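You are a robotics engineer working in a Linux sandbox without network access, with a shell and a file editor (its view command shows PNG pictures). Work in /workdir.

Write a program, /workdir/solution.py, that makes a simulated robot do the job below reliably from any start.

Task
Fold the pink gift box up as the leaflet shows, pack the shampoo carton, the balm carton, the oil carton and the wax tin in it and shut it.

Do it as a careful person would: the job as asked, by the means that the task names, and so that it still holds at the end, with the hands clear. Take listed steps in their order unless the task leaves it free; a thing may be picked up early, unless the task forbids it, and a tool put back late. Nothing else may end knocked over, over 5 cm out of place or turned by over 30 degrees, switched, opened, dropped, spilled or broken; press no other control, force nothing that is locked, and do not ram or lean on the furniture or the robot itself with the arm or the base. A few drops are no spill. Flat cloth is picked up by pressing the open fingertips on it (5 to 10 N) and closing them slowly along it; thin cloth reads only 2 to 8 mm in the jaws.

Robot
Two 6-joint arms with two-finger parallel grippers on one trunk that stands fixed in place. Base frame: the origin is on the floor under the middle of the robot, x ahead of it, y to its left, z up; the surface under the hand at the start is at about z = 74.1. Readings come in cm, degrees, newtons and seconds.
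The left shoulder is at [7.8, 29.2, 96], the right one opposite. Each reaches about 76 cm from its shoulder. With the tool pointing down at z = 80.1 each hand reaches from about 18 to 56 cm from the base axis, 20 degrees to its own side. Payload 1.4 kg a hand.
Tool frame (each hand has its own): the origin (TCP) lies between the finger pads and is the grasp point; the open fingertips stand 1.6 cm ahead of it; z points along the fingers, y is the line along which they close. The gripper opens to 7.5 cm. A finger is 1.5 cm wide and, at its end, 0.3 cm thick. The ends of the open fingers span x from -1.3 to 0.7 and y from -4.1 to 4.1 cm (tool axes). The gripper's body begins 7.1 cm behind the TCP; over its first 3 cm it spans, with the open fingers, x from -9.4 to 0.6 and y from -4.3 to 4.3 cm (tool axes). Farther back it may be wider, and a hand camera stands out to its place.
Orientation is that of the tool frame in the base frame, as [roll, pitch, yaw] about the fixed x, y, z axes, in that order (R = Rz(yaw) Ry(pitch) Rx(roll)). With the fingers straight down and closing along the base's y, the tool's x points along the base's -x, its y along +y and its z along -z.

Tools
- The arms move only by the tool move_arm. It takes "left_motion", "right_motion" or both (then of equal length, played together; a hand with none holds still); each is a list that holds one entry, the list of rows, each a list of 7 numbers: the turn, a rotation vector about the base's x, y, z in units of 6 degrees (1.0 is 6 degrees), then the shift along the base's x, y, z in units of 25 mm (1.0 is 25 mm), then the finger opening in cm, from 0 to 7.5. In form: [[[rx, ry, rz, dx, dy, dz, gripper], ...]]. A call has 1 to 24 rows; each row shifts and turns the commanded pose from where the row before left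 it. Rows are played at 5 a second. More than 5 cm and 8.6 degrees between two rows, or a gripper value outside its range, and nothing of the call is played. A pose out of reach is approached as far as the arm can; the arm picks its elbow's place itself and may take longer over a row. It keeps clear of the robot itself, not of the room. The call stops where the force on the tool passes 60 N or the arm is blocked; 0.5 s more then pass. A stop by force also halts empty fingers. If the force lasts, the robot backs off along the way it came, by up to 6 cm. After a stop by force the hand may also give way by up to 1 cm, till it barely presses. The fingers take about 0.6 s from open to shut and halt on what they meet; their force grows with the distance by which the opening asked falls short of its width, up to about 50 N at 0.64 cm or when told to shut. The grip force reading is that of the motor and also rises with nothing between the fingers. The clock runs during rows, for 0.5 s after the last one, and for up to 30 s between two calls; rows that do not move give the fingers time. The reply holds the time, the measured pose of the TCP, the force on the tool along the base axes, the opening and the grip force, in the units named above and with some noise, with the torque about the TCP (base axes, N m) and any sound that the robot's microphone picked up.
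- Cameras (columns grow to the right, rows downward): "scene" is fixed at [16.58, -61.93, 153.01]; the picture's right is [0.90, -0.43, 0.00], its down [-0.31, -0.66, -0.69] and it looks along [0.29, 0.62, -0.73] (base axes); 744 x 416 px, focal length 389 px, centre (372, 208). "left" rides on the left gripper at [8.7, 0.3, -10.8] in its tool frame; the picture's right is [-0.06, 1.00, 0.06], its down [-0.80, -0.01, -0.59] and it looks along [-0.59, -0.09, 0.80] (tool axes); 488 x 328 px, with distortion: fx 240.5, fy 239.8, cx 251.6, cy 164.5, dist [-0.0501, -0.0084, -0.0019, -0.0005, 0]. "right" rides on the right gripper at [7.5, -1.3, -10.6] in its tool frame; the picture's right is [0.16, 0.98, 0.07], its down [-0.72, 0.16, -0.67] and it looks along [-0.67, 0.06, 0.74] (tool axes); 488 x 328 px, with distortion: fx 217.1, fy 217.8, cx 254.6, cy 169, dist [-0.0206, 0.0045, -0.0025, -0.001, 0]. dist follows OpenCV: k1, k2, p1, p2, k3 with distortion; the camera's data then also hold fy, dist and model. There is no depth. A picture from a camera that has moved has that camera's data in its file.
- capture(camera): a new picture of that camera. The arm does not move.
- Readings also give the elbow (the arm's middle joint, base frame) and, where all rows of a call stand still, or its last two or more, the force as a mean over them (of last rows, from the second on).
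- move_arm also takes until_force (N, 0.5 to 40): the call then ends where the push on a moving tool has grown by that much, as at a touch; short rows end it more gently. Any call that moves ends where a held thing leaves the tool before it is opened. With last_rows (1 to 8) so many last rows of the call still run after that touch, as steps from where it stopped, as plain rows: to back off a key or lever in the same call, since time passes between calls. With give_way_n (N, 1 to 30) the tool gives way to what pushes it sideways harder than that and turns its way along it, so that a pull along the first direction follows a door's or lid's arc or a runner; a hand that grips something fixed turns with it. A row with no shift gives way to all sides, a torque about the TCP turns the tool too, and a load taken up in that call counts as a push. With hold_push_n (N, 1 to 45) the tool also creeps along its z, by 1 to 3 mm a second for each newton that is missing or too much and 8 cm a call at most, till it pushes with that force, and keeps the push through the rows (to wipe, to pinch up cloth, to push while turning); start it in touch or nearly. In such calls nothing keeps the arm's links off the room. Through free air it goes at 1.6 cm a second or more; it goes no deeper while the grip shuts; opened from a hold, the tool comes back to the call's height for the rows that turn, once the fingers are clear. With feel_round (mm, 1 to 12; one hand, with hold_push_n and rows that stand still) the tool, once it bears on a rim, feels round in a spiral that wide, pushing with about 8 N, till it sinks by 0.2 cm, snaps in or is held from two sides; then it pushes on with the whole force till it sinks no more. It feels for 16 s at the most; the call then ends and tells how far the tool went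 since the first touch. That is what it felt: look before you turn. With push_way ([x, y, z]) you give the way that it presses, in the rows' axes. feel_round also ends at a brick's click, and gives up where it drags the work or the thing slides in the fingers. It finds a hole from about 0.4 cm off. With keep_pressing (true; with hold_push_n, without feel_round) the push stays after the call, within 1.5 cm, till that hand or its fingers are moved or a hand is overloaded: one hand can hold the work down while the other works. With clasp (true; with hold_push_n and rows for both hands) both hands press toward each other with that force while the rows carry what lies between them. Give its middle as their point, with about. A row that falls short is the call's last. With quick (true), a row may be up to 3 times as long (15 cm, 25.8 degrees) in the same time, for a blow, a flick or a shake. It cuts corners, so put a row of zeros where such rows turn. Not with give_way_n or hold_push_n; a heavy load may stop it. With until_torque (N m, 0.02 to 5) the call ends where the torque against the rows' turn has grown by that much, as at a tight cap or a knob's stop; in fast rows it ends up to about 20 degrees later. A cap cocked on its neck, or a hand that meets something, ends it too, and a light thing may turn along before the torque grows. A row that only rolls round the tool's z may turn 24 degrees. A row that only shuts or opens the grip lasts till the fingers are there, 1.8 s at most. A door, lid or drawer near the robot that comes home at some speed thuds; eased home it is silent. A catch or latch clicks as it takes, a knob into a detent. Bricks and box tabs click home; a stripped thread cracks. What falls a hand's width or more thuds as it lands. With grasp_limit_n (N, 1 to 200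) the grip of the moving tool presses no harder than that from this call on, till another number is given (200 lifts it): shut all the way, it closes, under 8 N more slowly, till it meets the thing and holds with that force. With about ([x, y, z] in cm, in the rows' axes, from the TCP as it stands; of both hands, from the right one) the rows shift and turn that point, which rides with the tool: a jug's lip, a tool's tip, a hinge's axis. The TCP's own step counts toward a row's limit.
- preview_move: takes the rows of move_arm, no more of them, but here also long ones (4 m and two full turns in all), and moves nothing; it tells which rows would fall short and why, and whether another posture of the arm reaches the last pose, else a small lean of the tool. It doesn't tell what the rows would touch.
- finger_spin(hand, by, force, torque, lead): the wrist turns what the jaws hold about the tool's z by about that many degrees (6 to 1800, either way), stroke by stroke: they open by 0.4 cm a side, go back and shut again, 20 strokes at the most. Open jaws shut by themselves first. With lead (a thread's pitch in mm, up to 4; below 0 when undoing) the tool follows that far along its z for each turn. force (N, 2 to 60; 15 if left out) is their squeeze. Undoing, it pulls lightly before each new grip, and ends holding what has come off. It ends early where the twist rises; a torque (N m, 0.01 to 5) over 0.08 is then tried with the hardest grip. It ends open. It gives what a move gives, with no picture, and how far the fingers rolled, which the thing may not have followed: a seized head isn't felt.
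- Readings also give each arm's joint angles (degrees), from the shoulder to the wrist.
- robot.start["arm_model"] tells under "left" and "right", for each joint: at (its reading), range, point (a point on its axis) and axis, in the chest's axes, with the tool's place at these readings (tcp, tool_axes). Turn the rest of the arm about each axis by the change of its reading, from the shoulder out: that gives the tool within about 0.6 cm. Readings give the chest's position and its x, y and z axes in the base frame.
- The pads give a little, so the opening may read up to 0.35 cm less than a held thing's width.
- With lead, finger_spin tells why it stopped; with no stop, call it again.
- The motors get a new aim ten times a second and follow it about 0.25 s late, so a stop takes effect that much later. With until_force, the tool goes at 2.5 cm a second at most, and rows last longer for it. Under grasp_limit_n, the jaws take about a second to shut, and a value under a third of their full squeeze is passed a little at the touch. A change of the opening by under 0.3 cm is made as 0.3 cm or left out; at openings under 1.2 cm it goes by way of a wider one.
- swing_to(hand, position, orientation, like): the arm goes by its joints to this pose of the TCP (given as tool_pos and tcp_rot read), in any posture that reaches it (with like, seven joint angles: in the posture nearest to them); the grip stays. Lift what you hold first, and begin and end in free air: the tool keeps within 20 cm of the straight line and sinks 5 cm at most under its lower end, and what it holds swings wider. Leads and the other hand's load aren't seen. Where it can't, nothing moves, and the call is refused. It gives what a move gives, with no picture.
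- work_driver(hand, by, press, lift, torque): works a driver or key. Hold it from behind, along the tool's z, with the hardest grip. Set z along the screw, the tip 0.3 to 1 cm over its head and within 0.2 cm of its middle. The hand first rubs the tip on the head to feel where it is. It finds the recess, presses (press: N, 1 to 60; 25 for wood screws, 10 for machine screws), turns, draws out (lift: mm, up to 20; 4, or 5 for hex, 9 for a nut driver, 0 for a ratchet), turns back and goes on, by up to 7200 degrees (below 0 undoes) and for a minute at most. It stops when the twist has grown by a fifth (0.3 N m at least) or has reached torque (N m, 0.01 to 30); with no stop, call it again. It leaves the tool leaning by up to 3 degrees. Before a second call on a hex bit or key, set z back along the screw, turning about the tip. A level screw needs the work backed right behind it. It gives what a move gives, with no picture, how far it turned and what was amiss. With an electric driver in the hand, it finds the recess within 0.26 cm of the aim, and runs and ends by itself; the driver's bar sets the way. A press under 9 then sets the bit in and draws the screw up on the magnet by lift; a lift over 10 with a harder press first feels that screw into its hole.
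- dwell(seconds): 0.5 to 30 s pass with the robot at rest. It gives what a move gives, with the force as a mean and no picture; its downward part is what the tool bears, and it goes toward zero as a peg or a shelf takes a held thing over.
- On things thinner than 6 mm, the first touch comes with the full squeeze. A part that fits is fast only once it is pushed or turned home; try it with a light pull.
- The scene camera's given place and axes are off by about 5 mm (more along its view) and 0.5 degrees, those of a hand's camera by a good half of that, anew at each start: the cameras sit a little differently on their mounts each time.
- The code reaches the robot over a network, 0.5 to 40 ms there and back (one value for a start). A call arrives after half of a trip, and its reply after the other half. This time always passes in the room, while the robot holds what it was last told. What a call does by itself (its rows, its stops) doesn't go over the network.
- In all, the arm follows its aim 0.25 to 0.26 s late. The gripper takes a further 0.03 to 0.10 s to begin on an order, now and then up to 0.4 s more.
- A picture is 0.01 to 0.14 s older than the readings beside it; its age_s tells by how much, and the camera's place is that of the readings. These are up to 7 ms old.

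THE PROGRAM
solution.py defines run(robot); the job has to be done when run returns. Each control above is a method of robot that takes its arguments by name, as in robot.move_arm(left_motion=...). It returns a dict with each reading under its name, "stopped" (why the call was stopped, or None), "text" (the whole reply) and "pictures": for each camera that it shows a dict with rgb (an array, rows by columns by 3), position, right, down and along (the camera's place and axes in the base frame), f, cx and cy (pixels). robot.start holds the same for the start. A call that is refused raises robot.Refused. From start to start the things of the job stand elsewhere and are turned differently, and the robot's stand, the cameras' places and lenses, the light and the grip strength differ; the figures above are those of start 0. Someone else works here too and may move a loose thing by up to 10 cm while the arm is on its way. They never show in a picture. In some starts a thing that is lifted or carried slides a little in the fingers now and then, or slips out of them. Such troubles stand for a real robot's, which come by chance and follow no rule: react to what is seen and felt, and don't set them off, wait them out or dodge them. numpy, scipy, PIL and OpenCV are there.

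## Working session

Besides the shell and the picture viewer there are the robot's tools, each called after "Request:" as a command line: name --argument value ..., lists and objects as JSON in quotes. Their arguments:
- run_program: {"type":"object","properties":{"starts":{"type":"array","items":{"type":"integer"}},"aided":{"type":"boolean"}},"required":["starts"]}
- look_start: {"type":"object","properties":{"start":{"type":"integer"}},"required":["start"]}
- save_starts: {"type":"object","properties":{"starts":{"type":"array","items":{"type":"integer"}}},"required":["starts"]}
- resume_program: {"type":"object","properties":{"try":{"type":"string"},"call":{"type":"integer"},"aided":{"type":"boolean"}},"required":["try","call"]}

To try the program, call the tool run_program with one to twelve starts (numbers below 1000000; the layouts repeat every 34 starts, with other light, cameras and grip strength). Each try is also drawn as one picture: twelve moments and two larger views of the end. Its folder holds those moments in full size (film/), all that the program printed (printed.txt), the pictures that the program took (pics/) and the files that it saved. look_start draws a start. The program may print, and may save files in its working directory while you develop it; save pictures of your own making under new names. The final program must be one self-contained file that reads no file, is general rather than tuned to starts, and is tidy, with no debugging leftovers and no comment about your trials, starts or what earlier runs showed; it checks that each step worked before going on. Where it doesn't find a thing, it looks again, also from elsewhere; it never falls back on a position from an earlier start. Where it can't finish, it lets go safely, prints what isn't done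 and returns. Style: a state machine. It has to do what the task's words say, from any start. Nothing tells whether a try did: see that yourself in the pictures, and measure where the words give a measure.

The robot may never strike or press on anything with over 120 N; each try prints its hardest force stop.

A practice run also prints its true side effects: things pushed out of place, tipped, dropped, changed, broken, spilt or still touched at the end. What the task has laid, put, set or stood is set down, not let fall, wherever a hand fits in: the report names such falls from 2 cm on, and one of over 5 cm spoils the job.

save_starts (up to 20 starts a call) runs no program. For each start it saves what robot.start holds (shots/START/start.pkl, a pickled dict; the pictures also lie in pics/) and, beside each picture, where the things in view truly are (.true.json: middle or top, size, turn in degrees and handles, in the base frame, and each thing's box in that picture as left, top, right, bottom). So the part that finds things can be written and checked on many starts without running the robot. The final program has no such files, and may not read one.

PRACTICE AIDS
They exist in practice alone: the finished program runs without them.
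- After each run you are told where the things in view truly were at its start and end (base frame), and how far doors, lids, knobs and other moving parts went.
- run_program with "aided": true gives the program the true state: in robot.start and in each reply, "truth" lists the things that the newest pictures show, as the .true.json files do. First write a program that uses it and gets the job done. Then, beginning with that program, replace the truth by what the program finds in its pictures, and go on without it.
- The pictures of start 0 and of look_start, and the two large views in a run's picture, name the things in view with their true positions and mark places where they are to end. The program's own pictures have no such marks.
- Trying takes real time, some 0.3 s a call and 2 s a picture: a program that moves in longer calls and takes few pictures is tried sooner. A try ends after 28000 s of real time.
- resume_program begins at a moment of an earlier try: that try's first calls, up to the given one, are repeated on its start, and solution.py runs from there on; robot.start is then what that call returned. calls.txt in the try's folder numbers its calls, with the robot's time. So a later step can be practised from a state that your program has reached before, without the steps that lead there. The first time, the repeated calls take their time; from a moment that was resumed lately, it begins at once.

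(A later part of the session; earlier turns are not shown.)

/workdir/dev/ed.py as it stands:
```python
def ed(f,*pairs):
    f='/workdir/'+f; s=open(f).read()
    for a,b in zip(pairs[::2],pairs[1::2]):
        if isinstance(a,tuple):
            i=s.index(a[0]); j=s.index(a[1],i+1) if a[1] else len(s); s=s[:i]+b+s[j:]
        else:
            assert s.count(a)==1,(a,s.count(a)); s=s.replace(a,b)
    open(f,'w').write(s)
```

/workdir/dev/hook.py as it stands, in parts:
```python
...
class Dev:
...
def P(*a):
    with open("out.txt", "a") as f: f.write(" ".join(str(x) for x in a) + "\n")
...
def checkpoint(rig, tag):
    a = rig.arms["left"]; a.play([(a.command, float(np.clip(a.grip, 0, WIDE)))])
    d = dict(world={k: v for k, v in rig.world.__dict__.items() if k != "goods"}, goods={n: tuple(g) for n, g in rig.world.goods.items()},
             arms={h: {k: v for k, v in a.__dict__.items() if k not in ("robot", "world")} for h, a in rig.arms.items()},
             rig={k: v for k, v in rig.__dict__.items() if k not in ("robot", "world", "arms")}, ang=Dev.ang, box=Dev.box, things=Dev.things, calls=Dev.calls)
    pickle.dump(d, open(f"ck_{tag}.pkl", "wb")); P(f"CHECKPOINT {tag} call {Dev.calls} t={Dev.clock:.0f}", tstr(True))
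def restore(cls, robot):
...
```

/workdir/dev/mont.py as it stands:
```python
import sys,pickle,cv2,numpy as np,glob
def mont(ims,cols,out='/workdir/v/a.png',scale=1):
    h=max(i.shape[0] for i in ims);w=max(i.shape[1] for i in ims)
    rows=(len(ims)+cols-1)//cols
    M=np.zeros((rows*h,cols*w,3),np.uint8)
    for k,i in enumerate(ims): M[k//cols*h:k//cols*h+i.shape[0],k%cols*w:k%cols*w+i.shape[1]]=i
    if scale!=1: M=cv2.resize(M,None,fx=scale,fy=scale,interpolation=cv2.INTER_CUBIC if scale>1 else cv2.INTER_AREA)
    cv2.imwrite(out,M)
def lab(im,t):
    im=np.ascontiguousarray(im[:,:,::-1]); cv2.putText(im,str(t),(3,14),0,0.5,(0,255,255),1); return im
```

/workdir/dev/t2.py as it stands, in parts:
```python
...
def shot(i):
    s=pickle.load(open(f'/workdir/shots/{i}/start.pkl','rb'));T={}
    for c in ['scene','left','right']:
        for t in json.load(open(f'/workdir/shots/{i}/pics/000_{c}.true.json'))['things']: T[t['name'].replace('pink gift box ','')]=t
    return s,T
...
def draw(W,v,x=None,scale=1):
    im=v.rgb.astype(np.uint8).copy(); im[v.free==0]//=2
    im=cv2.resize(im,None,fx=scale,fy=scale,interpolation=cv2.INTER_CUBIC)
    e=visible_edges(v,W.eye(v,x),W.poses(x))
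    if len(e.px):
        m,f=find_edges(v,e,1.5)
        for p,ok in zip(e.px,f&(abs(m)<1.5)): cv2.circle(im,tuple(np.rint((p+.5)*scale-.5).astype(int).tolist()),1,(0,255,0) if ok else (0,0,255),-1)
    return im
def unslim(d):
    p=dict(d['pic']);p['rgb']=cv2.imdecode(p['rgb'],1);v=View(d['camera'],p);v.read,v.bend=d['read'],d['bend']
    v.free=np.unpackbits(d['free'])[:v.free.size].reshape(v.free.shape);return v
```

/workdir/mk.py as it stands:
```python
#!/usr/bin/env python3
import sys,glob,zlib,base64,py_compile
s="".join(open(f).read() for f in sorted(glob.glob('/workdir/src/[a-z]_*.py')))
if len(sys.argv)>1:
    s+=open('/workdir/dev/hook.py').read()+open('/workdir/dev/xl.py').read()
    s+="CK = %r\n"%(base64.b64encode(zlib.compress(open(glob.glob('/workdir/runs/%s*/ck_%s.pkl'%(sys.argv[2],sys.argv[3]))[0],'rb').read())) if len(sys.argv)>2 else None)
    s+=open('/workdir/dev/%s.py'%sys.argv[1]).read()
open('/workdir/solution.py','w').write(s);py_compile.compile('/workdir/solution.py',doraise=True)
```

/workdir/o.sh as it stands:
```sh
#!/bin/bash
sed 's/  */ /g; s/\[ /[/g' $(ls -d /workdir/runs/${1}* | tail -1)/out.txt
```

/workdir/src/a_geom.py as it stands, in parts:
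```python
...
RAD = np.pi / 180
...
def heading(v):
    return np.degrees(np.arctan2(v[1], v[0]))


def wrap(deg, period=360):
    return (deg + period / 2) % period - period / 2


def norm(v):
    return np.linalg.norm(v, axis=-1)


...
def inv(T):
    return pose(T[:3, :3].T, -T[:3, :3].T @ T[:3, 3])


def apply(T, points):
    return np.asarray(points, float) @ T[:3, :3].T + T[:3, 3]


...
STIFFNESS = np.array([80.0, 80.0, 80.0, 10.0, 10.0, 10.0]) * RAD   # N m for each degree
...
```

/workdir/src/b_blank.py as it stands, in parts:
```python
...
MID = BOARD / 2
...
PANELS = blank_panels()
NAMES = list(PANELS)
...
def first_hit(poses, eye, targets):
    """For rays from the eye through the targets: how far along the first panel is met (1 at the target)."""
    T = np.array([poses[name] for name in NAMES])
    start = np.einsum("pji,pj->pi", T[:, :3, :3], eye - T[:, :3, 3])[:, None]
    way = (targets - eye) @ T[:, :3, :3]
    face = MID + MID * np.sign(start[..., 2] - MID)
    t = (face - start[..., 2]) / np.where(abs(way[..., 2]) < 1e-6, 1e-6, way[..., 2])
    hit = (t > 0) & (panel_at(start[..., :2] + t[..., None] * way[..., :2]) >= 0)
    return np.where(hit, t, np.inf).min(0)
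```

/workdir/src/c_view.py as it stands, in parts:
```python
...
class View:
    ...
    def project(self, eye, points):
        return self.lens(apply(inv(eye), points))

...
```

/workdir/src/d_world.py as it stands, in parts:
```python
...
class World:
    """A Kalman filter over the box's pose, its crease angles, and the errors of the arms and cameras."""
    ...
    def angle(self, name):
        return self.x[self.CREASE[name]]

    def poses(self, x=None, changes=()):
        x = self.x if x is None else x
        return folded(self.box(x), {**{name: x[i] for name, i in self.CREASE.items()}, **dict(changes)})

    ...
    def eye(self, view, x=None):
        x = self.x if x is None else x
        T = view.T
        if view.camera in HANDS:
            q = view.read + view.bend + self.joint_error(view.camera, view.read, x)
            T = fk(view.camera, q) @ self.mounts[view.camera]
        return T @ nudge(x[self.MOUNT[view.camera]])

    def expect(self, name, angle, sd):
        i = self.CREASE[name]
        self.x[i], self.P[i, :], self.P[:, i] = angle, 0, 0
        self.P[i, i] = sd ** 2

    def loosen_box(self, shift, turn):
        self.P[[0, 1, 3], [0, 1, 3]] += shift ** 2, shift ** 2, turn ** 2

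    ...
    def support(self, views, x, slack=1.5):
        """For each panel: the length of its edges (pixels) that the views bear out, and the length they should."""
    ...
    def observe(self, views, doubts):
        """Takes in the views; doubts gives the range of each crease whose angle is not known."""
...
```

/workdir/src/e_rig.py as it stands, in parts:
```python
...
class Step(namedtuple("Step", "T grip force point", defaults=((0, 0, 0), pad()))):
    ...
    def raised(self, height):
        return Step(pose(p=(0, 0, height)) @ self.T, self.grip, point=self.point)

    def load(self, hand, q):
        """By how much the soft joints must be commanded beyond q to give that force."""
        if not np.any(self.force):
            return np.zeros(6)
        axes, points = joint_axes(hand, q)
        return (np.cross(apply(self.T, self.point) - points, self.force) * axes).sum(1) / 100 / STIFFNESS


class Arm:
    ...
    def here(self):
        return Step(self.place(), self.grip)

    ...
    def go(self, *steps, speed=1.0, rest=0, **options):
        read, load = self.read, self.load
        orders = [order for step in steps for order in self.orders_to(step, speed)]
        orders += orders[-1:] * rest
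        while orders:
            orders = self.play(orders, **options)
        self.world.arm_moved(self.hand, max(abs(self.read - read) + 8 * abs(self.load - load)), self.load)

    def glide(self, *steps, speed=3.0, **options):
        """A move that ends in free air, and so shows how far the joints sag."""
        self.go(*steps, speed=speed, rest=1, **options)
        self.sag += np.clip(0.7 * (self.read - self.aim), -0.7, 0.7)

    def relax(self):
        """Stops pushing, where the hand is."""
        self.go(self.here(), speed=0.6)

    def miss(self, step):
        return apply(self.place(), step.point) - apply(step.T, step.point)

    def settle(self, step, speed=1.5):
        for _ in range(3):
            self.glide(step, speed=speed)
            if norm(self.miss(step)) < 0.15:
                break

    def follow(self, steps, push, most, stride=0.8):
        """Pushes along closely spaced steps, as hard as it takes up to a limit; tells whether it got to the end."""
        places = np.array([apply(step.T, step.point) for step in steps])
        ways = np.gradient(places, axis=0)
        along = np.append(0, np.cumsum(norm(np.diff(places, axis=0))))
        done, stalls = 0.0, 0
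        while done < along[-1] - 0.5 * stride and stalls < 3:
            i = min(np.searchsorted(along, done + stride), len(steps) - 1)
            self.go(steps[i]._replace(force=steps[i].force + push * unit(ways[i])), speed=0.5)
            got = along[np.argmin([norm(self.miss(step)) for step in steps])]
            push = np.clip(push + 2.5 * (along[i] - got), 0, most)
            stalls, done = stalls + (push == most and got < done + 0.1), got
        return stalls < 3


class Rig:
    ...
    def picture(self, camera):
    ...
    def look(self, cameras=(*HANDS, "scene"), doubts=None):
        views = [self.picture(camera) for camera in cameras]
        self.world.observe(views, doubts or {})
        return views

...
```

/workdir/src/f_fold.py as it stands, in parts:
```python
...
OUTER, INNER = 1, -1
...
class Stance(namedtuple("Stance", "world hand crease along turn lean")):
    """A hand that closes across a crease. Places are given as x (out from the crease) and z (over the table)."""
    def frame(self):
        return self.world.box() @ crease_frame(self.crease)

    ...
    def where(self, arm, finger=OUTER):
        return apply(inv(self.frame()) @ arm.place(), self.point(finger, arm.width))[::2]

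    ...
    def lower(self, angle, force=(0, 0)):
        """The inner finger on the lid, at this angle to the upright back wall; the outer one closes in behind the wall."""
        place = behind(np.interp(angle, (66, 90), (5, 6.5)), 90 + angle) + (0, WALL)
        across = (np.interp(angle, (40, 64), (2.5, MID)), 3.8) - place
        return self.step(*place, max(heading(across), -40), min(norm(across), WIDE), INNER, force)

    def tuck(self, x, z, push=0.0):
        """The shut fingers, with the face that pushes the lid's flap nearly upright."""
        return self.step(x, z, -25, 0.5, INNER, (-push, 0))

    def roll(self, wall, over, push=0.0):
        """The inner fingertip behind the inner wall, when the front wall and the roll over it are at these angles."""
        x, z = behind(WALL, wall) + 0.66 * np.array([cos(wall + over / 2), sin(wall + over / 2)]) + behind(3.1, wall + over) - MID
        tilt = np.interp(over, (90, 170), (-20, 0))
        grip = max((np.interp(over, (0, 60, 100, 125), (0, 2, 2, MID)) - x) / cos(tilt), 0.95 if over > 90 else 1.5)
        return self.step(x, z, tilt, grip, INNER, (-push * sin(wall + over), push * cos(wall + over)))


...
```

```bash
cd /workdir && cat > dev/lk.py <<'E'
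exec(open('/workdir/dev/t2.py').read())
def looks(run): return pickle.load(open(sorted(glob.glob(f'/workdir/runs/{run}*/looks.pkl'))[-1],'rb'))
def wof(l,after=True):
    W=World(l['mounts']);W.x=(l['x1'] if after else l['x']).copy();W.P=l['P'].copy();return W
if __name__=='__main__' and len(sys.argv)>2:
    L=looks(sys.argv[1]);ims=[]
    for a in sys.argv[2:]:
        i=int(a.rstrip('lrsp'));cams=a[len(str(i)):]
        for d in L[i]['views']:
            if d['camera'][0] in cams or not cams.strip('p'):
                v=unslim(d);im=v.rgb.astype(np.uint8) if 'p' in cams else draw(wof(L[i]),v)
                if v.camera=='scene':
                    c=v.project(v.T,L[i]['x'][:3]+(0,4,3)).astype(int);x0=int(np.clip(c[0]-122,0,744-244));y0=int(np.clip(c[1]-82,0,416-164))
                    im=cv2.resize(v.rgb.astype(np.uint8),None,fx=2,fy=2,interpolation=cv2.INTER_CUBIC) if 'p' in cams else draw(wof(L[i]),v,scale=2);im=im[2*y0:2*y0+328,2*x0:2*x0+488]
                ims.append(lab(im,f'{i}{v.camera[0]}'))
    mont(ims,3)
E
python3 dev/lk.py 047 3p 4p 6p
```

```text
(no output)
```

View /workdir/v/a.png

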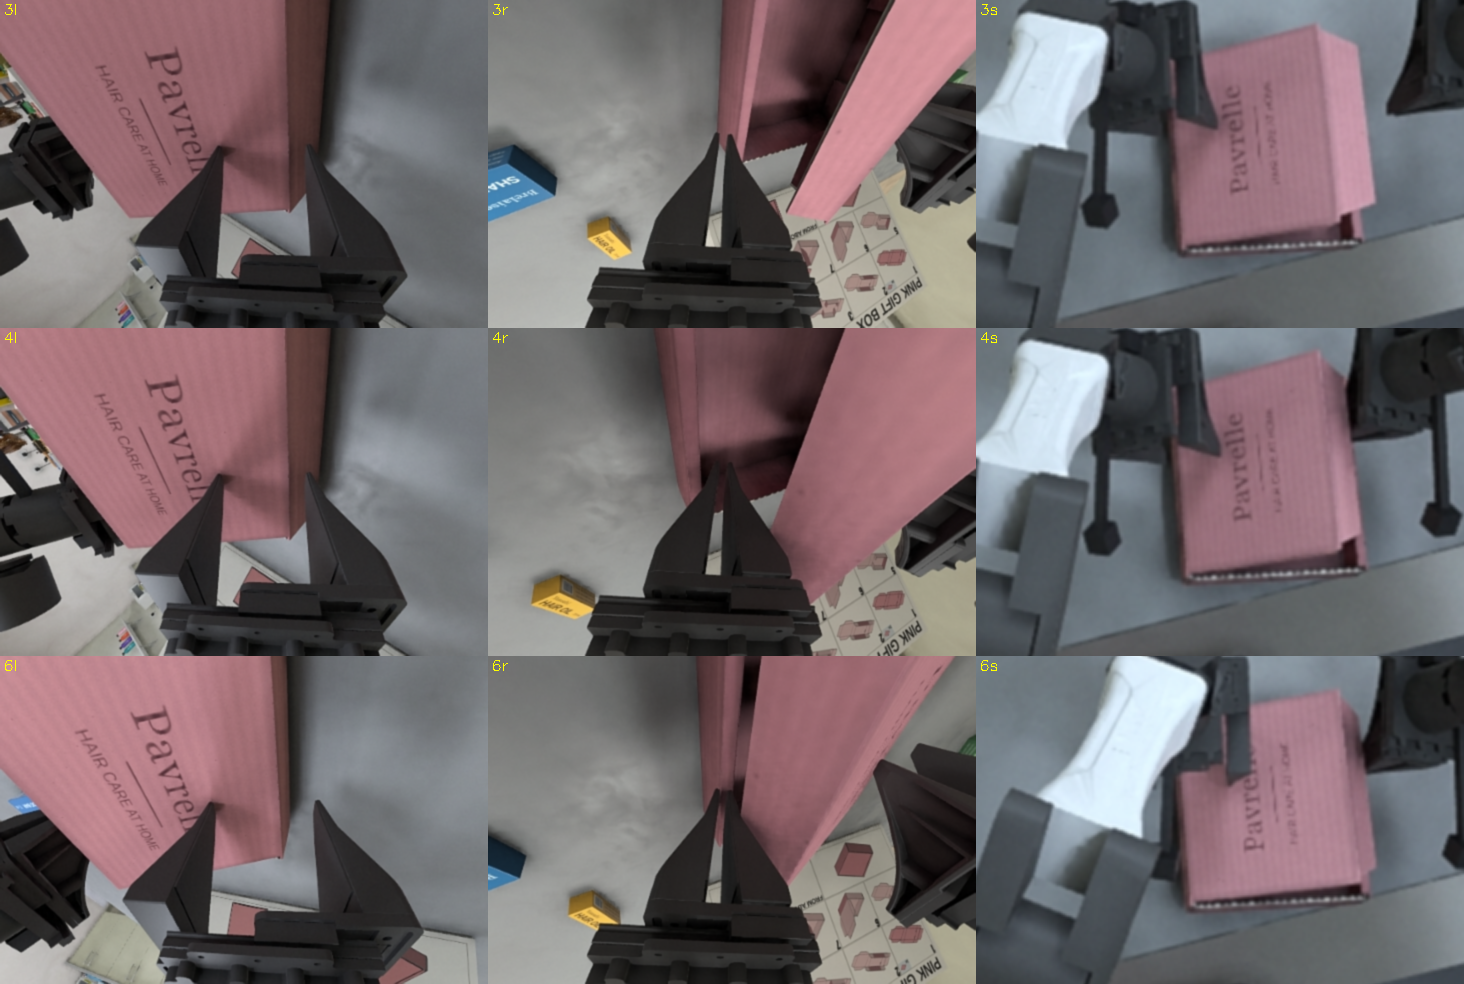

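```bash
cd /workdir && python3 - <<'E'
exec(open('dev/ed.py').read())
ed('src/e_rig.py',
'''    def follow(self''','''    def urge(self, step, most):
        """Goes to the step against a springy load, pushing as hard as it takes up to a limit; tells that force."""
        loads = np.array([step._replace(force=way).load(self.hand, self.read) for way in np.eye(3)])
        give = (loads * STIFFNESS) @ loads.T * 100 * RAD + 0.05 * np.eye(3)
        for _ in range(4):
            self.go(step, speed=0.5)
            if norm(self.miss(step)) < 0.2:
                break
            force = step.force - np.linalg.solve(give, self.miss(step))
            step = step._replace(force=force * min(1, most / norm(force)))
        return step.force

    def follow(self''')
E
cat > dev/x1.py <<'E'
def main(robot):
    r = restore(Folder, robot); Dev.verbose = 2; W = r.world
    a, b = Stance(W, 'left', 'back', 0, -90, 4), Stance(W, 'right', 'front', 1, 90, 4); A, B = r.arms[a.hand], r.arms[b.hand]
    def see():
        r.picture("scene"); W.loosen_box(0.5, 2)
        for n in ("back", "lid", "flap"): W.expect(n, Dev.ang[n], 2)
        r.look()
    W.x[[0, 1, 3]] += (-0.9, -0.4, 5); see()
    f = np.zeros(3)
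    for x in (66, 71): f = A.urge(a.lower(x)._replace(force=f), 6); P(f)
    see()
    for x, z, p in ((1.2, 7, 0), (0.2, 6.2, 1), (-0.6, 5.9, 2), (-1.2, 5.8, 3)):
        B.go(b.tuck(x, z, p), speed=0.5); s = a.lower(71, (-p, 0)); A.go(s._replace(force=s.force + f))
    see()
    for x, p in ((76, 2), (82, 4)):
        s = a.lower(x, (-3, -p)); A.go(s._replace(force=s.force + f), speed=0.3)
    see()
    B.go(b.tuck(0.3, 5.9), speed=0.5); A.go(a.lower(86, (0, -4)), speed=0.3)
    A.go(a.lower(89, (0, -9)), speed=0.3); see()
    checkpoint(r, "shut")
    A.relax(); A.go(A.here()._replace(grip=7.5).raised(1), A.here()._replace(grip=7.5).raised(6), speed=0.3); see()
    robot.dwell(seconds=30); see()
E
./mk.py x1 047 ajar
```

```text
(no output)
```

Request:
resume_program --try "047_start14" --call 767 --aided true

```text
start 14: the program ran to its end; ended at 1050 s after 53 calls; force stops 0; side effects: care box lid is still touched; picture: runs/048_start14/film.png
truly, at the start (base frame, cm): pink gift box middle [39.6, -3.4, 74.2], turned -9.0 degrees; shampoo carton middle [37.3, -35.5, 75.2], turned -90.0 degrees; pink gift box inside top [39.6, -3.3, 74.4], turned -9.0 degrees; balm carton middle [54.0, 34.3, 75.1], turned 18.0 degrees; oil carton middle [52.1, -31.5, 75.1], turned -6.0 degrees; wax tin middle [44.3, 46.0, 75.2], turned -179.0 degrees; pink gift box left lid wing middle [32.6, 18.8, 74.2], turned to 0.0 degrees (shut 90.0, open 0.0); pink gift box lid middle [42.9, 16.8, 74.2], turned to 0.0 degrees (shut 90.0, open 0.0); pink gift box left back ear middle [29.9, 8.8, 74.2], turned to 0.0 degrees (shut 90.0, open 0.0); pink gift box lid flap middle [44.4, 26.3, 74.2], turned to 0.0 degrees (shut 90.0, open 0.0); pink gift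 box back wall middle [41.3, 7.0, 74.2], turned to -0.0 degrees (shut 90.0, open 0.0); pink gift box left front ear middle [26.5, -12.2, 74.2], turned to -0.0 degrees (shut 90.0, open 0.0); pink gift box wall top middle [37.5, -16.5, 74.2], turned to -0.0 degrees (shut 90.0, open 0.0); pink gift box right lid wing middle [53.3, 15.5, 74.2], turned to 0.0 degrees (shut 90.0, open 0.0); pink gift box front wall middle [37.9, -13.8, 74.2], turned to -0.0 degrees (shut 90.0, open 0.0); pink gift box inner wall middle [37.0, -19.1, 74.2], turned to 0.0 degrees (shut 90.0, open 0.0)
truly, at the end (base frame, cm): pink gift box middle [32.6, -8.2, 74.2], turned -10.0 degrees; shampoo carton middle [37.3, -35.5, 75.2], turned -90.0 degrees; pink gift box inside top [32.7, -8.0, 74.4], turned -10.0 degrees; balm carton middle [54.0, 34.3, 75.1], turned 18.0 degrees; oil carton middle [52.1, -31.5, 75.1], turned -6.0 degrees; wax tin middle [44.3, 46.0, 75.2], turned -179.0 degrees; pink gift box wall top middle [31.3, -15.9, 79.0], turned to 78.6 degrees (shut 90.0, open 0.0); pink gift box lid middle [33.9, -1.1, 85.5], turned to 48.9 degrees (shut 90.0, open 0.0); pink gift box inner wall middle [31.3, -15.5, 76.8], turned to 100.4 degrees (shut 90.0, open 0.0); pink gift box front wall middle [31.2, -16.2, 76.6], turned to 89.5 degrees (shut 90.0, open 0.0); pink gift box right lid wing middle [42.0, -4.3, 85.1], turned to 95.2 degrees (shut 90.0, open 0.0); pink gift box right side middle [41.7, -9.8, 76.6], turned to 88.9 degrees (shut 90.0, open 0.0); pink gift box lid flap middle [33.0, -6.0, 92.5], turned to 68.6 degrees (shut 90.0, open 0.0); pink gift box back wall middle [34.2, 0.9, 76.4], turned to 64.3 degrees (shut 90.0, open 0.0); pink gift box left lid wing middle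 [25.2, -1.4, 85.1], turned to 96.9 degrees (shut 90.0, open 0.0); pink gift box right back ear middle [40.4, -1.7, 76.6], turned to 92.5 degrees (shut 90.0, open 0.0)
truly, parts that move: pink gift box left lid wing turns from 90 (shut) to 0 (open) degrees: 0 at the start, 0 to 97 on the way, 96.9 at the end; pink gift box lid turns from 90 (shut) to 0 (open) degrees: 0 at the start, 0 to 73.3 on the way, 48.9 at the end; pink gift box left back ear turns from 90 (shut) to 0 (open) degrees: 0 at the start, 0 to 92.1 on the way, 92.1 at the end; pink gift box lid flap turns from 90 (shut) to 0 (open) degrees: 0 at the start, 0 to 119.9 on the way, 68.6 at the end; pink gift box back wall turns from 90 (shut) to 0 (open) degrees: -0 at the start, -0 to 90.6 on the way, 64.3 at the end; pink gift box left front ear turns from 90 (shut) to 0 (open) degrees: -0 at the start, -0 to -0 on the way, -0 at the end; pink gift box wall top turns from 90 (shut) to 0 (open) degrees: -0 at the start, -0 to 78.6 on the way, 78.6 at the end; pink gift box right lid wing turns from 90 (shut) to 0 (open) degrees: 0 at the start, 0 to 95.2 on the way, 95.2 at the end
```

```bash
cd /workdir && ./o.sh | cut -c1-150
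```

```text
 look#0 c771 lrs sup 0.97 [-0.8 -1.4 0.2 -4.5] 
 l [0.7 3.6 7.9] m [0.7 -0.1 0.9] F [-2 -1 -2] g5.6/0 lid=50 box=34.1,-5.0,-10,t0
 l [0.7 3.4 8. ] m [0.7 -0.2 0.9] F [-1 -1 -2] g5.6/1 lid=52
 l [0.7 3.4 7.8] m [0.7 -0.3 0.8] F [-3 -1 -3] g5.6/1 lid=54
 l [0.5 3.4 7.6] m [0.5 -0.3 0.6] F [-2 0 -3] g5.6/1 
[-2.59 -0.57 -5.38]
 l [-0.5 3. 6.9] m [-0.5 -0.1 0.2] F [0 -1 -3] g5.9/0 lid=65 box=33.2,-5.0,-8,t0
 l [-0.4 3. 6.7] m [-0.4 -0.2 -0. ] F [-1 1 -4] g5.9/1 lid=68
 l [-0.4 3. 6.7] m [-0.4 -0.2 -0. ] F [0 1 -3] g5.9/1 
 l [-0.3 3.1 6.6] m [-0.3 -0. -0.1] F [1 0 -2] g5.9/1 
[-0.33 0.41 -5.01]
 look#1 c783 lrs sup 0.00 [0.7 -0.6 0.2 -6.5] 
 r [1.7 -9.8 6.7] m [0.7 -0.5 -0.3] F [-1 1 0] g0.5/0 lid=70 flap=73 back=89
 l [-0.3 3.2 6.6] m [-0.3 0. -0.1] F [0 0 -3] g5.9/0 
 r [1.5 -8.8 6. ] m [0.5 -0.5 -0.2] F [0 2 1] g0.5/0 lid=72 flap=89
 l [-0.5 3.1 6.6] m [-0.5 -0. -0.2] F [-1 0 -3] g5.9/0 
 r [1.4 -7.8 5.6] m [0.4 -0.2 -0.3] F [-2 2 1] g0.5/0 flap=105
 l [-0.5 3.1 6.6] m [-0.5 -0.1 -0.2] F [2 -1 -3] g5.9/0 
 r [1.3 -7.1 5.6] m [0.3 -0.1 -0.2] F [2 4 1] g0.5/0 flap=116
 l [-0.6 3.1 6.6] m [-0.6 -0. -0.2] F [1 -2 -3] g5.9/0 
 look#2 c795 lrs sup 0.00 [0.7 -0.6 0.2 -6.5] 
 l [-0.6 2.9 6.6] m [-0.6 0.2 0.2] F [2 -4 -8] g6.2/0 lid=70 flap=120 back=91
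 l [-0.4 2.9 6.7] m [-0.4 0.7 0.9] F [2 -6 -13] g6.5/0 
 look#3 c801 lrs sup 0.00 [0.7 -0.6 0.2 -6.5] 
 r [1.5 -9.1 5.3] m [0.5 -0.7 -0.6] F [-2 0 2] g0.5/0 lid=73 flap=89
 l [-0.5 2.8 6.4] m [-0.5 0.8 1. ] F [2 -3 -8] g6.5/0 
 l [-0.4 2.8 6.5] m [-0.4 1. 1.4] F [3 -5 -15] g6.8/0 flap=87
 look#4 c808 lrs sup 0.00 [0.7 -0.6 0.2 -6.5] 
CHECKPOINT shut call 809 t=1013 w-=97 lid=73 be-=92 flap=87 back=91 fe-=90 rim=79 w+=95 front=90 inner=100 s-=89 be+=92 s+=89 fe+=90 box=33.2,-5.0,-8,
 l [-0.7 6.2 6. ] m [-0.2 0.1 0.1] F [0 0 1] g6.8/0 lid=70 flap=82 back=89
 l [-0.6 6.2 12. ] m [0.1 0.1 0. ] F [1 -1 1] g7.5/0 lid=49 flap=69 back=64 box=32.6,-8.2,-10,t0
 look#5 c815 lrs sup 0.21 [2.4 2.3 0.2 -3.4] 
 look#6 c820 lrs sup 0.20 [2.6 2.3 0.2 -4. ] 
END call 820 t=1049 w-=97 lid=49 be-=92 flap=69 back=64 fe-=90 rim=79 w+=95 front=90 inner=100 s-=89 be+=92 s+=89 fe+=90 box=32.6,-8.2,-10,t0
```

```bash
cd /workdir && python3 dev/lk.py 048 0 1 4
```

```text
(no output)
```

View /workdir/v/a.png

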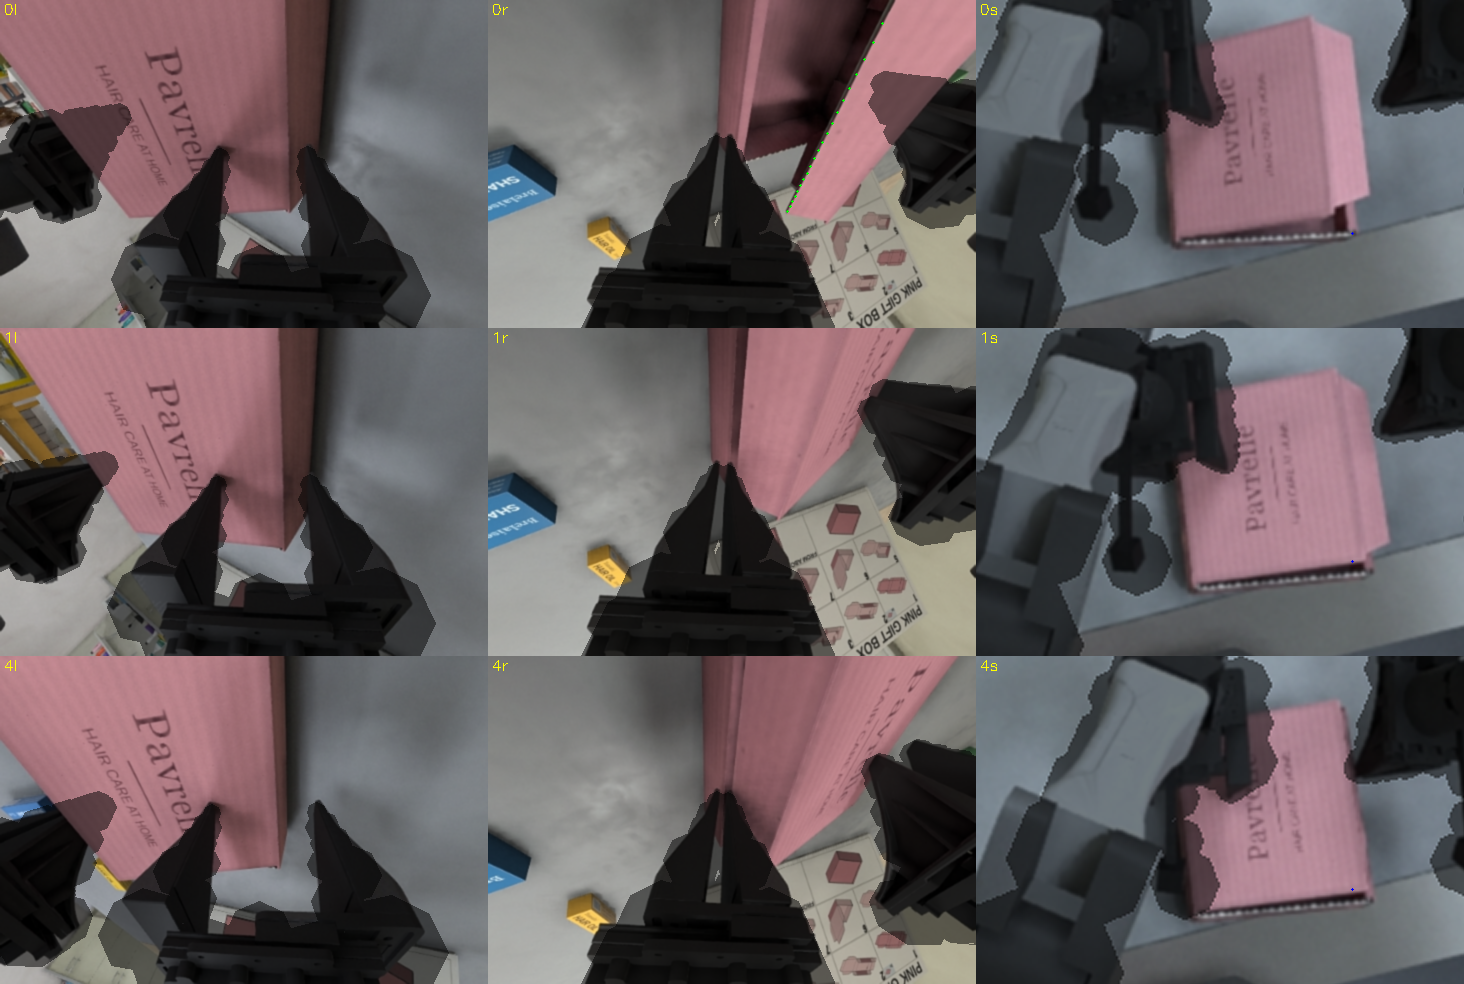

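```bash
cd /workdir && python3 - <<'E'
exec(open('dev/ed.py').read())
ed('src/b_blank.py','way[..., :2]) >= 0)','way[..., :2]) == np.arange(len(NAMES))[:, None])')
exec(open('dev/lk.py').read())
L=looks('048');ims=[]
for i in (0,1,4):
    l=L[i];W=wof(l,False);W.loosen_box(0.8,2);V=[unslim(d) for d in l['views']];t=time.time();W.observe(V,{});h,d=W.support(V,W.x)
    print(time.time()-t,h.sum()/d.sum(),W.x[:4]-[*l['box']['centre'][:2],74.1,l['box']['yaw']],{n:(round(W.angle(n)),round(a)) for n,a in l['ang'].items() if abs(W.angle(n)-a)>1.5})
    for v in V:
        im=draw(W,v) if v.camera!='scene' else draw(W,v,scale=2)[260:588,640:1128]
        ims.append(lab(im,i))
mont(ims,3)
E
```

```text
0.04893374443054199 0.8326281870431301 [-0.64 -1.5   0.18 -3.13] {'flap': (62, 61), 'front ear-': (85, 90), 'back ear+': (95, 92), 'side+': (91, 89), 'front ear+': (103, 90)}
0.050848960876464844 0.8482786981686122 [-0.7  -1.37  0.18 -2.64] {'back ear-': (94, 92), 'back ear+': (95, 92)}
0.04638814926147461 0.8323334257893134 [-0.73 -1.52  0.18 -2.47] {'lid': (70, 73), 'back ear-': (94, 92), 'back': (94, 91), 'front ear-': (86, 90), 'back ear+': (95, 92), 'side+': (91, 89)}
```

View /workdir/v/a.png

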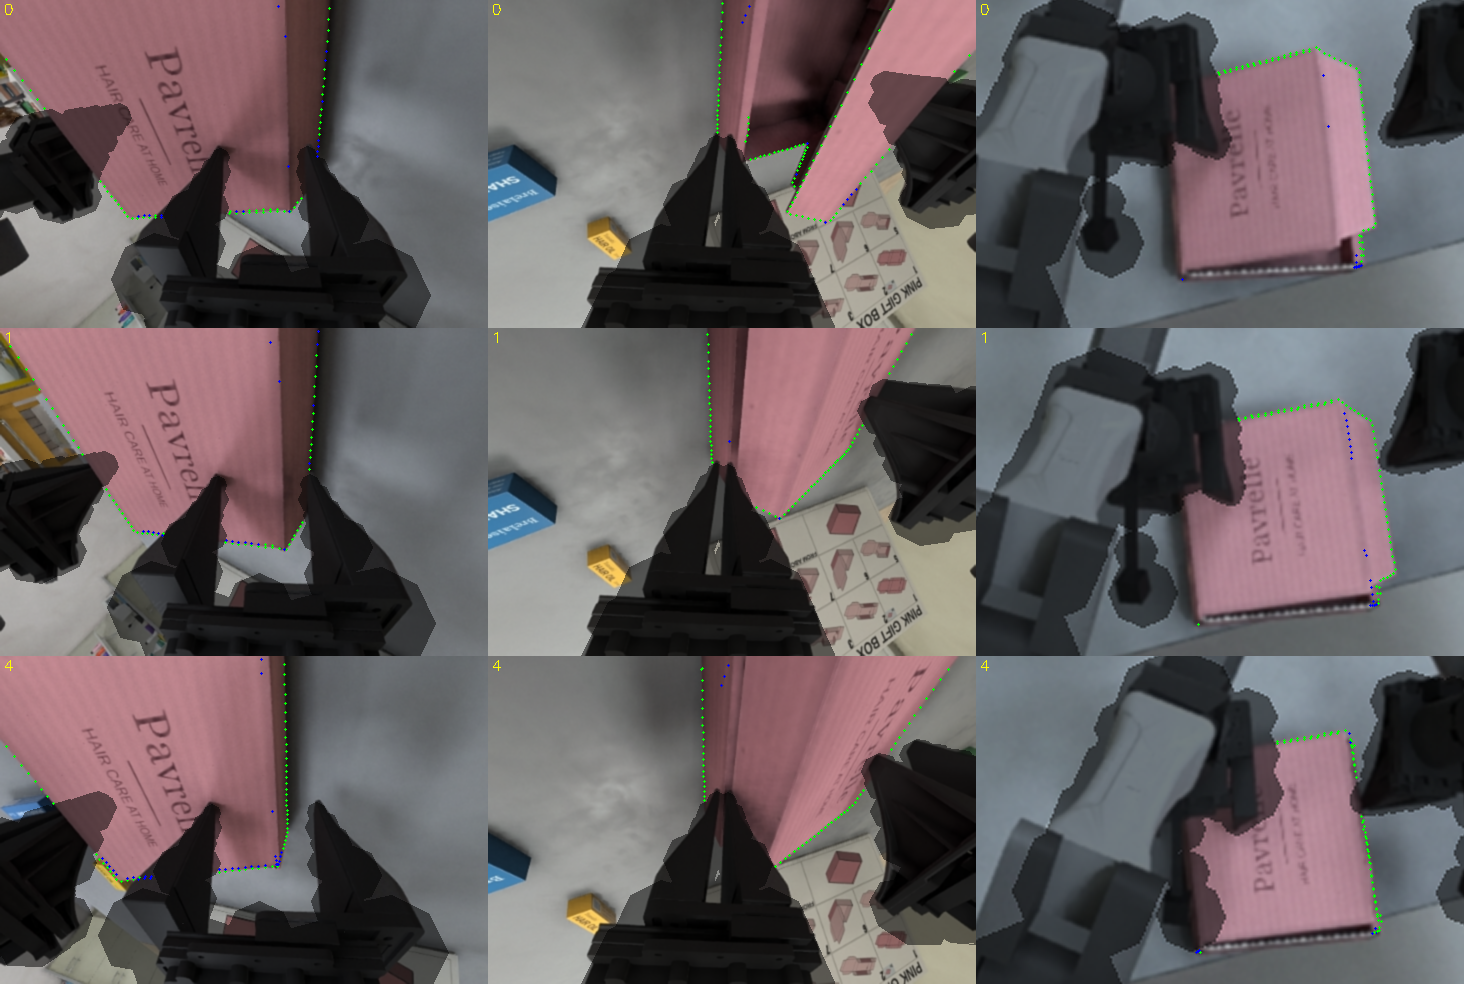

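```bash
cd /workdir && python3 - <<'E'
exec(open('dev/ed.py').read())
ed('src/b_blank.py',
'    face = MID + MID * np.sign(start[..., 2] - MID)\n','    face = MID + np.multiply.outer((0, MID), np.sign(start[..., 2] - MID))\n',
'np.where(hit, t, np.inf).min(0)','np.where(hit, t, np.inf).min((0, 1))')
ed('src/f_fold.py',
('    def tuck(self','    def roll('),'''    def tuck(self, lid, flap, push=0.0):
        """From the front, the shut fingertips on the middle of the lid's flap, when lid and flap are at these angles."""
        T = self.world.poses(changes={"lid": lid + 90 - self.world.angle("back"), "flap": flap})["flap"]
        x, _, z = apply(inv(self.frame()) @ T, PANELS["flap"].crease + (0, 2.0, -0.35))
        return self.step(x, z, -25, 0.1, INNER, (-push, 0))

''')
E
cat > dev/x1.py <<'E'
def main(robot):
    r = restore(Folder, robot); Dev.verbose = 1; W = r.world; Dev.cheat = False
    a, b = Stance(W, 'left', 'back', 0, -90, 4), Stance(W, 'right', 'front', 0.5, 90, 4); A, B = r.arms[a.hand], r.arms[b.hand]
    def see(**k):
        W.loosen_box(0.5, 2)
        for n, v in k.items(): W.expect(n, v, 5)
        r.look(); P("  est", [round(W.angle(n)) for n in ("back", "lid", "flap")], [round(Dev.ang[n]) for n in ("back", "lid", "flap")])
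    W.x[[0, 1, 3]] += (-0.9, -0.4, 5); see()
    f = np.zeros(3)
    for x in (66, 70): f = A.urge(a.lower(x)._replace(force=f), 6)
    see(lid=68); lid = W.angle("lid") + W.angle("back") - 90
    B.settle(b.tuck(lid, W.angle("flap")).raised(1.2)); see()
    Dev.verbose = 2
    for x, p in ((70, 1), (85, 2.3), (97, 3.5), (105, 4.6)):
        B.go(b.tuck(lid, x, p), speed=0.5); s = a.lower(70, (-p, 0)); A.go(s._replace(force=s.force + f))
    see(flap=100)
    g = B.urge(b.tuck(lid, 105, 4.6), 8); P(g); see(flap=105)
    for x in (74, 78, 81):
        B.go(b.tuck(x, 105)._replace(force=g), speed=0.4)
        s = a.lower(x, (-4.6, 0)); A.go(s._replace(force=s.force + f), speed=0.3)
    see(lid=80)
    B.go(b.tuck(81, 80, 2), speed=0.4); A.go(a.lower(83, (-2, -5)), speed=0.3)
    B.go(b.tuck(80, 30), speed=0.4); A.go(a.lower(85, (0, -6)), speed=0.3)
    A.go(a.lower(89, (0, -10)), speed=0.3); see(lid=88, flap=88)
    B.glide(b.step(0, 8.5, -15, 0.1), b.step(-2.5, 8.5, -10, 0.1)); B.go(b.step(-2.5, 5, -10, 0.1, force=(0, -12)), speed=0.4)
    checkpoint(r, "shut")
    A.relax(); A.go(a.lower(88)._replace(grip=7.5).raised(0.5), a.lower(88)._replace(grip=7.5).raised(6), speed=0.3)
    B.go(b.step(-2.5, 5, -10, 0.1), b.step(-2.5, 10, -10, 0.1), speed=0.4); see()
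    robot.dwell(seconds=30); see(); robot.dwell(seconds=30); see(); P(Dev.ang)
E
./mk.py x1 047 ajar
```

```text
(no output)
```

Request:
resume_program --try "047_start14" --call 767 --aided true

```text
start 14: the program ran to its end; ended at 1105 s after 73 calls; force stops 0; side effects: care box flap is still touched; care box hangs over the edge; picture: runs/049_start14/film.png
truly, at the start (base frame, cm): pink gift box middle [39.6, -3.4, 74.2], turned -9.0 degrees; shampoo carton middle [37.3, -35.5, 75.2], turned -90.0 degrees; pink gift box inside top [39.6, -3.3, 74.4], turned -9.0 degrees; balm carton middle [54.0, 34.3, 75.1], turned 18.0 degrees; oil carton middle [52.1, -31.5, 75.1], turned -6.0 degrees; wax tin middle [44.3, 46.0, 75.2], turned -179.0 degrees; pink gift box left lid wing middle [32.6, 18.8, 74.2], turned to 0.0 degrees (shut 90.0, open 0.0); pink gift box lid middle [42.9, 16.8, 74.2], turned to 0.0 degrees (shut 90.0, open 0.0); pink gift box left back ear middle [29.9, 8.8, 74.2], turned to 0.0 degrees (shut 90.0, open 0.0); pink gift box lid flap middle [44.4, 26.3, 74.2], turned to 0.0 degrees (shut 90.0, open 0.0); pink gift box back wall middle [41.3, 7.0, 74.2], turned to -0.0 degrees (shut 90.0, open 0.0); pink gift box left front ear middle [26.5, -12.2, 74.2], turned to -0.0 degrees (shut 90.0, open 0.0); pink gift box wall top middle [37.5, -16.5, 74.2], turned to -0.0 degrees (shut 90.0, open 0.0); pink gift box right lid wing middle [53.3, 15.5, 74.2], turned to 0.0 degrees (shut 90.0, open 0.0); pink gift box front wall middle [37.9, -13.8, 74.2], turned to -0.0 degrees (shut 90.0, open 0.0); pink gift box inner wall middle [37.0, -19.1, 74.2], turned to 0.0 degrees (shut 90.0, open 0.0)
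truly, at the end (base frame, cm): pink gift box middle [29.9, -5.5, 74.2], turned -2.0 degrees; shampoo carton middle [37.3, -35.5, 75.2], turned -90.0 degrees; balm carton middle [54.0, 34.3, 75.1], turned 18.0 degrees; oil carton middle [52.1, -31.5, 75.1], turned -6.0 degrees; wax tin middle [44.3, 46.0, 75.2], turned -179.0 degrees; pink gift box lid flap middle [29.7, -13.3, 83.6], turned to 29.7 degrees (shut 90.0, open 0.0); pink gift box lid middle [30.0, -4.2, 81.4], turned to 75.6 degrees (shut 90.0, open 0.0); pink gift box back wall middle [30.2, 2.9, 76.6], turned to 85.3 degrees (shut 90.0, open 0.0); pink gift box left side middle [20.8, -5.2, 76.6], turned to 89.0 degrees (shut 90.0, open 0.0); leaflet middle [72.6, 0.1, 87.4], turned -101.0 degrees
truly, parts that move: pink gift box left lid wing turns from 90 (shut) to 0 (open) degrees: 0 at the start, 0 to 96.9 on the way, 96.8 at the end; pink gift box lid turns from 90 (shut) to 0 (open) degrees: 0 at the start, 0 to 88.3 on the way, 75.6 at the end; pink gift box left back ear turns from 90 (shut) to 0 (open) degrees: 0 at the start, 0 to 92.1 on the way, 92.1 at the end; pink gift box lid flap turns from 90 (shut) to 0 (open) degrees: 0 at the start, 0 to 60.7 on the way, 29.7 at the end; pink gift box back wall turns from 90 (shut) to 0 (open) degrees: -0 at the start, -0 to 90.6 on the way, 85.3 at the end; pink gift box left front ear turns from 90 (shut) to 0 (open) degrees: -0 at the start, -0 to 89.7 on the way, 89.6 at the end; pink gift box wall top turns from 90 (shut) to 0 (open) degrees: -0 at the start, -0 to 78.6 on the way, 78.5 at the end; pink gift box right lid wing turns from 90 (shut) to 0 (open) degrees: 0 at the start, 0 to 95.2 on the way, 95.2 at the end
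```

```bash
cd /workdir && ./o.sh | cut -c1-250
```

```text
 look#0 c770 lrs sup 0.85 [-0.6 -1.5 0.2 -3.1] fe-:85/90
 est [91, 51, 62] [91, 52, 61]
 l [0.5 3.6 7.9] m [0.5 -0. 0.9] F [-4 -1 0] g5.6/0 lid=49 box=33.9,-5.2,-9,t0
 l [0.6 3.3 7.9] m [0.6 -0.3 0.8] F [0 0 -3] g5.6/1 lid=52
 l [0.5 3.2 7.7] m [0.5 -0.4 0.7] F [-4 0 -2] g5.6/1 lid=55
 l [0.1 2.9 7. ] m [0.1 -0.4 0.2] F [-1 0 -3] g5.9/1 lid=64 box=33.5,-5.3,-9,t0
 l [0.2 3.1 6.9] m [0.2 -0.2 0.1] F [-2 0 -3] g5.9/1 lid=68 back=88
 l [0.2 3.4 6.8] m [0.2 0.1 -0. ] F [-3 2 -4] g5.9/1 lid=73 back=85
 look#1 c781 lrs sup 0.88 [-0.7 -1.4 0.2 -2.2] fe-:85/90
 est [87, 71, 63] [85, 73, 60]
 look#2 c787 lrs sup 0.90 [-0.7 -1.4 0.2 -2.2] fe-:85/90
 est [85, 73, 61] [85, 73, 60]
 r [0.5 -7.2 9.4] m [-0. 0.1 0.1] F [0 1 0] g0.0/43 
 l [-1.3 4. 5.7] m [-1.3 0.7 -1.1] F [-3 0 -1] g5.9/0 lid=80 back=90 box=31.4,-4.9,-6,t0
 r [0.6 -6.4 9. ] m [0.1 0.5 0.1] F [1 1 0] g0.0/43 
 l [-1.4 4. 5.7] m [-1.4 0.7 -1.1] F [-2 -1 -2] g5.9/0 
 r [0.7 -5.3 9.3] m [0.2 1.2 0.6] F [-1 0 0] g0.0/42 
 l [-1.6 3.8 5.6] m [-1.6 0.5 -1.2] F [-2 -1 -1] g5.9/0 box=31.1,-5.1,-6,t0
 r [1.1 -4.5 9.6] m [0.6 1.7 1. ] F [0 -1 -2] g0.0/43 
 l [-1.9 3.5 5.8] m [-1.9 0.2 -1. ] F [0 -1 0] g5.9/0 lid=78
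 look#3 c798 lrs sup 0.59 [0.8 -2.3 0.2 -2.5] flap:103/61 fe-:85/90 front:81/90
 est [89, 77, 103] [90, 78, 61]
 r [0.9 -4.7 9.5] m [0.4 1.8 0.9] F [0 0 0] g0.0/42 
 r [0.5 -6.2 8.9] m [-0. 0.3 0.2] F [-1 -1 -1] g0.0/43 
 r [0.4 -6.7 8.5] m [-0.1 -0.2 -0.1] F [-1 -1 0] g0.0/42 
 r [0.5 -6.7 8.5] m [0. -0.2 -0.1] F [-1 0 0] g0.0/43 
[0.48 1.09 -1.47]
 look#4 c805 lrs sup 0.62 [-0.6 -1.9 0.2 -2.7] flap:108/61 fe-:86/90 front:79/90 s-:93/89
 est [89, 79, 108] [90, 78, 61]
 r [1.2 -6.8 7.3] m [0.7 0.1 0.2] F [-2 1 -1] g0.0/43 lid=81 box=30.8,-5.2,-6,t0
 l [-0.7 3.3 6. ] m [-0.7 0.4 -0.5] F [-4 -2 0] g5.9/0 box=29.8,-5.5,-2,t0
 r [0.7 -7.1 6.2] m [0.2 -0.1 0.1] F [-2 1 -2] g0.0/44 lid=85 flap=48
 l [-2.1 3.1 5.6] m [-2.1 0.5 -0.6] F [0 -4 -3] g6.2/0 
 r [0.7 -6.9 5.8] m [0.2 0. 0.6] F [1 3 -6] g0.0/43 lid=87 flap=35
 l [-2.4 2.9 5.5] m [-2.4 0.5 -0.5] F [2 -3 -3] g6.2/0 
 look#5 c814 lrs sup 0.57 [-0.6 -2.3 0.2 -3.2] flap:110/34 fe-:83/90 w+:99/95 front:75/90 s-:96/89 s+:92/89 fe+:86/90
 est [87, 89, 110] [90, 87, 34]
 r [0.1 -7.2 5.8] m [-0.4 0.5 0.3] F [1 0 0] g0.0/43 flap=38
 l [-1. 3.4 5.5] m [-1. 1.2 -0.3] F [0 -4 -5] g6.5/0 
 r [0.3 -8.7 7.3] m [-0.2 0. 0.1] F [-2 0 1] g0.0/43 
 l [-1. 3.4 5.5] m [-1. 1.4 -0.1] F [4 -4 -7] g6.5/0 
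 l [-0.9 3.4 5.6] m [-0.9 1.6 0.5] F [-1 -3 -13] g6.8/0 
 look#6 c822 lrs sup 0.59 [-0.6 -1.8 0.2 -2.8] lid:90/86 flap:88/38 back:85/91 fe-:82/90 w+:102/95 front:73/90 s-:96/89 s+:92/89 fe+:81/90
 est [85, 90, 88] [91, 86, 38]
 r [0.4 -5.9 8.5] m [-0.1 -0.2 -0. ] F [0 0 0] g0.0/43 
 >> heard: click, click
 r [-0.2 -6.6 5.4] m [-0.7 -0.9 0.4] F [1 2 -17] g0.0/43 flap=11 inner=98
CHECKPOINT shut call 825 t=1032 w-=97 lid=88 be-=92 flap=11 back=90 fe-=90 rim=78 w+=95 front=90 inner=98 s-=89 be+=92 s+=89 fe+=90 box=29.8,-5.6,-2,t0
 l [-1.4 6.5 4.9] m [-0.3 0. 0.1] F [1 0 -1] g6.8/0 
 l [0.1 1.5 11.7] m [0.1 -0.3 0.5] F [0 -1 0] g7.5/0 
 r [0.5 -5.7 9.9] m [0. -0.1 -0.1] F [-1 0 0] g0.0/43 lid=76 flap=30 back=85
 look#7 c832 lrs sup 0.55 [-0.1 -1.7 0.2 -1.9] lid:85/76 flap:88/30 back:79/85 fe-:82/90 w+:102/95 front:74/90 s-:96/89 fe+:81/90
 est [79, 85, 88] [85, 76, 30]
 look#8 c836 lrs sup 0.57 [-0.4 -1.8 0.2 -2. ] lid:84/76 flap:88/30 back:78/85 fe-:82/90 w+:105/95 front:74/90 s-:95/89 fe+:81/90
 est [78, 84, 88] [85, 76, 30]
 look#9 c840 lrs sup 0.57 [-0.4 -1.8 0.2 -2. ] lid:85/76 flap:88/30 back:77/85 fe-:82/90 w+:109/95 front:75/90 s-:94/89 fe+:81/90
 est [77, 85, 88] [85, 76, 30]
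{'wing-': 96.8, 'lid': 75.6, 'back ear-': 92.1, 'flap': 29.7, 'back': 85.3, 'front ear-': 89.6, 'rim': 78.5, 'wing+': 95.2, 'front': 89.5, 'inner': 98.5, 'side-': 89.0, 'back ear+': 92.3, 'side+': 89.0, 'front ear+': 89.6}
END call 840 t=1105 w-=97 lid=76 be-=92 flap=30 back=85 fe-=90 rim=78 w+=95 front=90 inner=98 s-=89 be+=92 s+=89 fe+=90 box=29.9,-5.5,-2,t0
```

```bash
cd /workdir && python3 - <<'E'
exec(open('dev/t2.py').read())
G=['shampoo carton','balm carton','oil carton','wax tin'];crops={g:[] for g in G};st={g:[] for g in G+['pink gift box']};far=[]
for i in range(37):
    s,T=shot(i)
    for c in ['left','right','scene']:
        for t in json.load(open(f'shots/{i}/pics/000_{c}.true.json'))['things']:
            if t['name'] in st and 'box' in t:
                l,tp,r,b=t['box'];im=np.asarray(s['pictures'][c]['rgb'],np.uint8)
                hsv=cv2.cvtColor(im[tp:b+1,l:r+1],cv2.COLOR_RGB2HSV_FULL).reshape(-1,3).astype(float);ch=hsv[:,1]*hsv[:,2]/255
                k=ch>=np.percentile(ch,70)
                if (r-l)*(b-tp)>500 and np.median(ch[k])>30: st[t['name']].append([np.median((hsv[k,0]*360/256+60)%360-60),*np.median(hsv[k,1:],0)])
                if t['name'] in G:
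                    m=max(r-l,b-tp)//2+8;cr=cv2.getRectSubPix(im,(2*m,2*m),((l+r)/2,(tp+b)/2));crops[t['name']].append(((r-l)*(b-tp),lab(cv2.resize(cr,(140,140),interpolation=cv2.INTER_CUBIC),f'{i}{c[0]}')))
    if i<34:
        row=[]
        for g in G:
            if g not in T: row.append('   ?      ');continue
            p=np.array(T[g]['centre'][:2]);d=p-(6,30*np.sign(p[1]));row.append('%s%3.0f/%3.0f%s'%('LR'[int(p[1]<0)],norm(d),wrap(T[g]['yaw']-heading(d),180),'*' if not any(t['name']==g and 'box' in t for t in json.load(open(f'shots/{i}/pics/000_scene.true.json'))['things']) else ' '))
        far.append('%2d '%i+' '.join(row))
for a,b in zip(far[:17],far[17:]):print(a,' | ',b)
for g,v in st.items(): print(g,np.percentile(v,[0,5,50,95,100],axis=0).T.round().tolist())
mont([c for g in G for _,c in sorted(crops[g],key=lambda a:-a[0])[:20:2]],10)
E
```

```text
Traceback (most recent call last):
  File "<stdin>", line 9, in <module>
cv2.error: OpenCV(4.12.0) /io/opencv/modules/imgproc/src/color.cpp:199: error: (-215:Assertion failed) !_src.empty() in function 'cvtColor'
```

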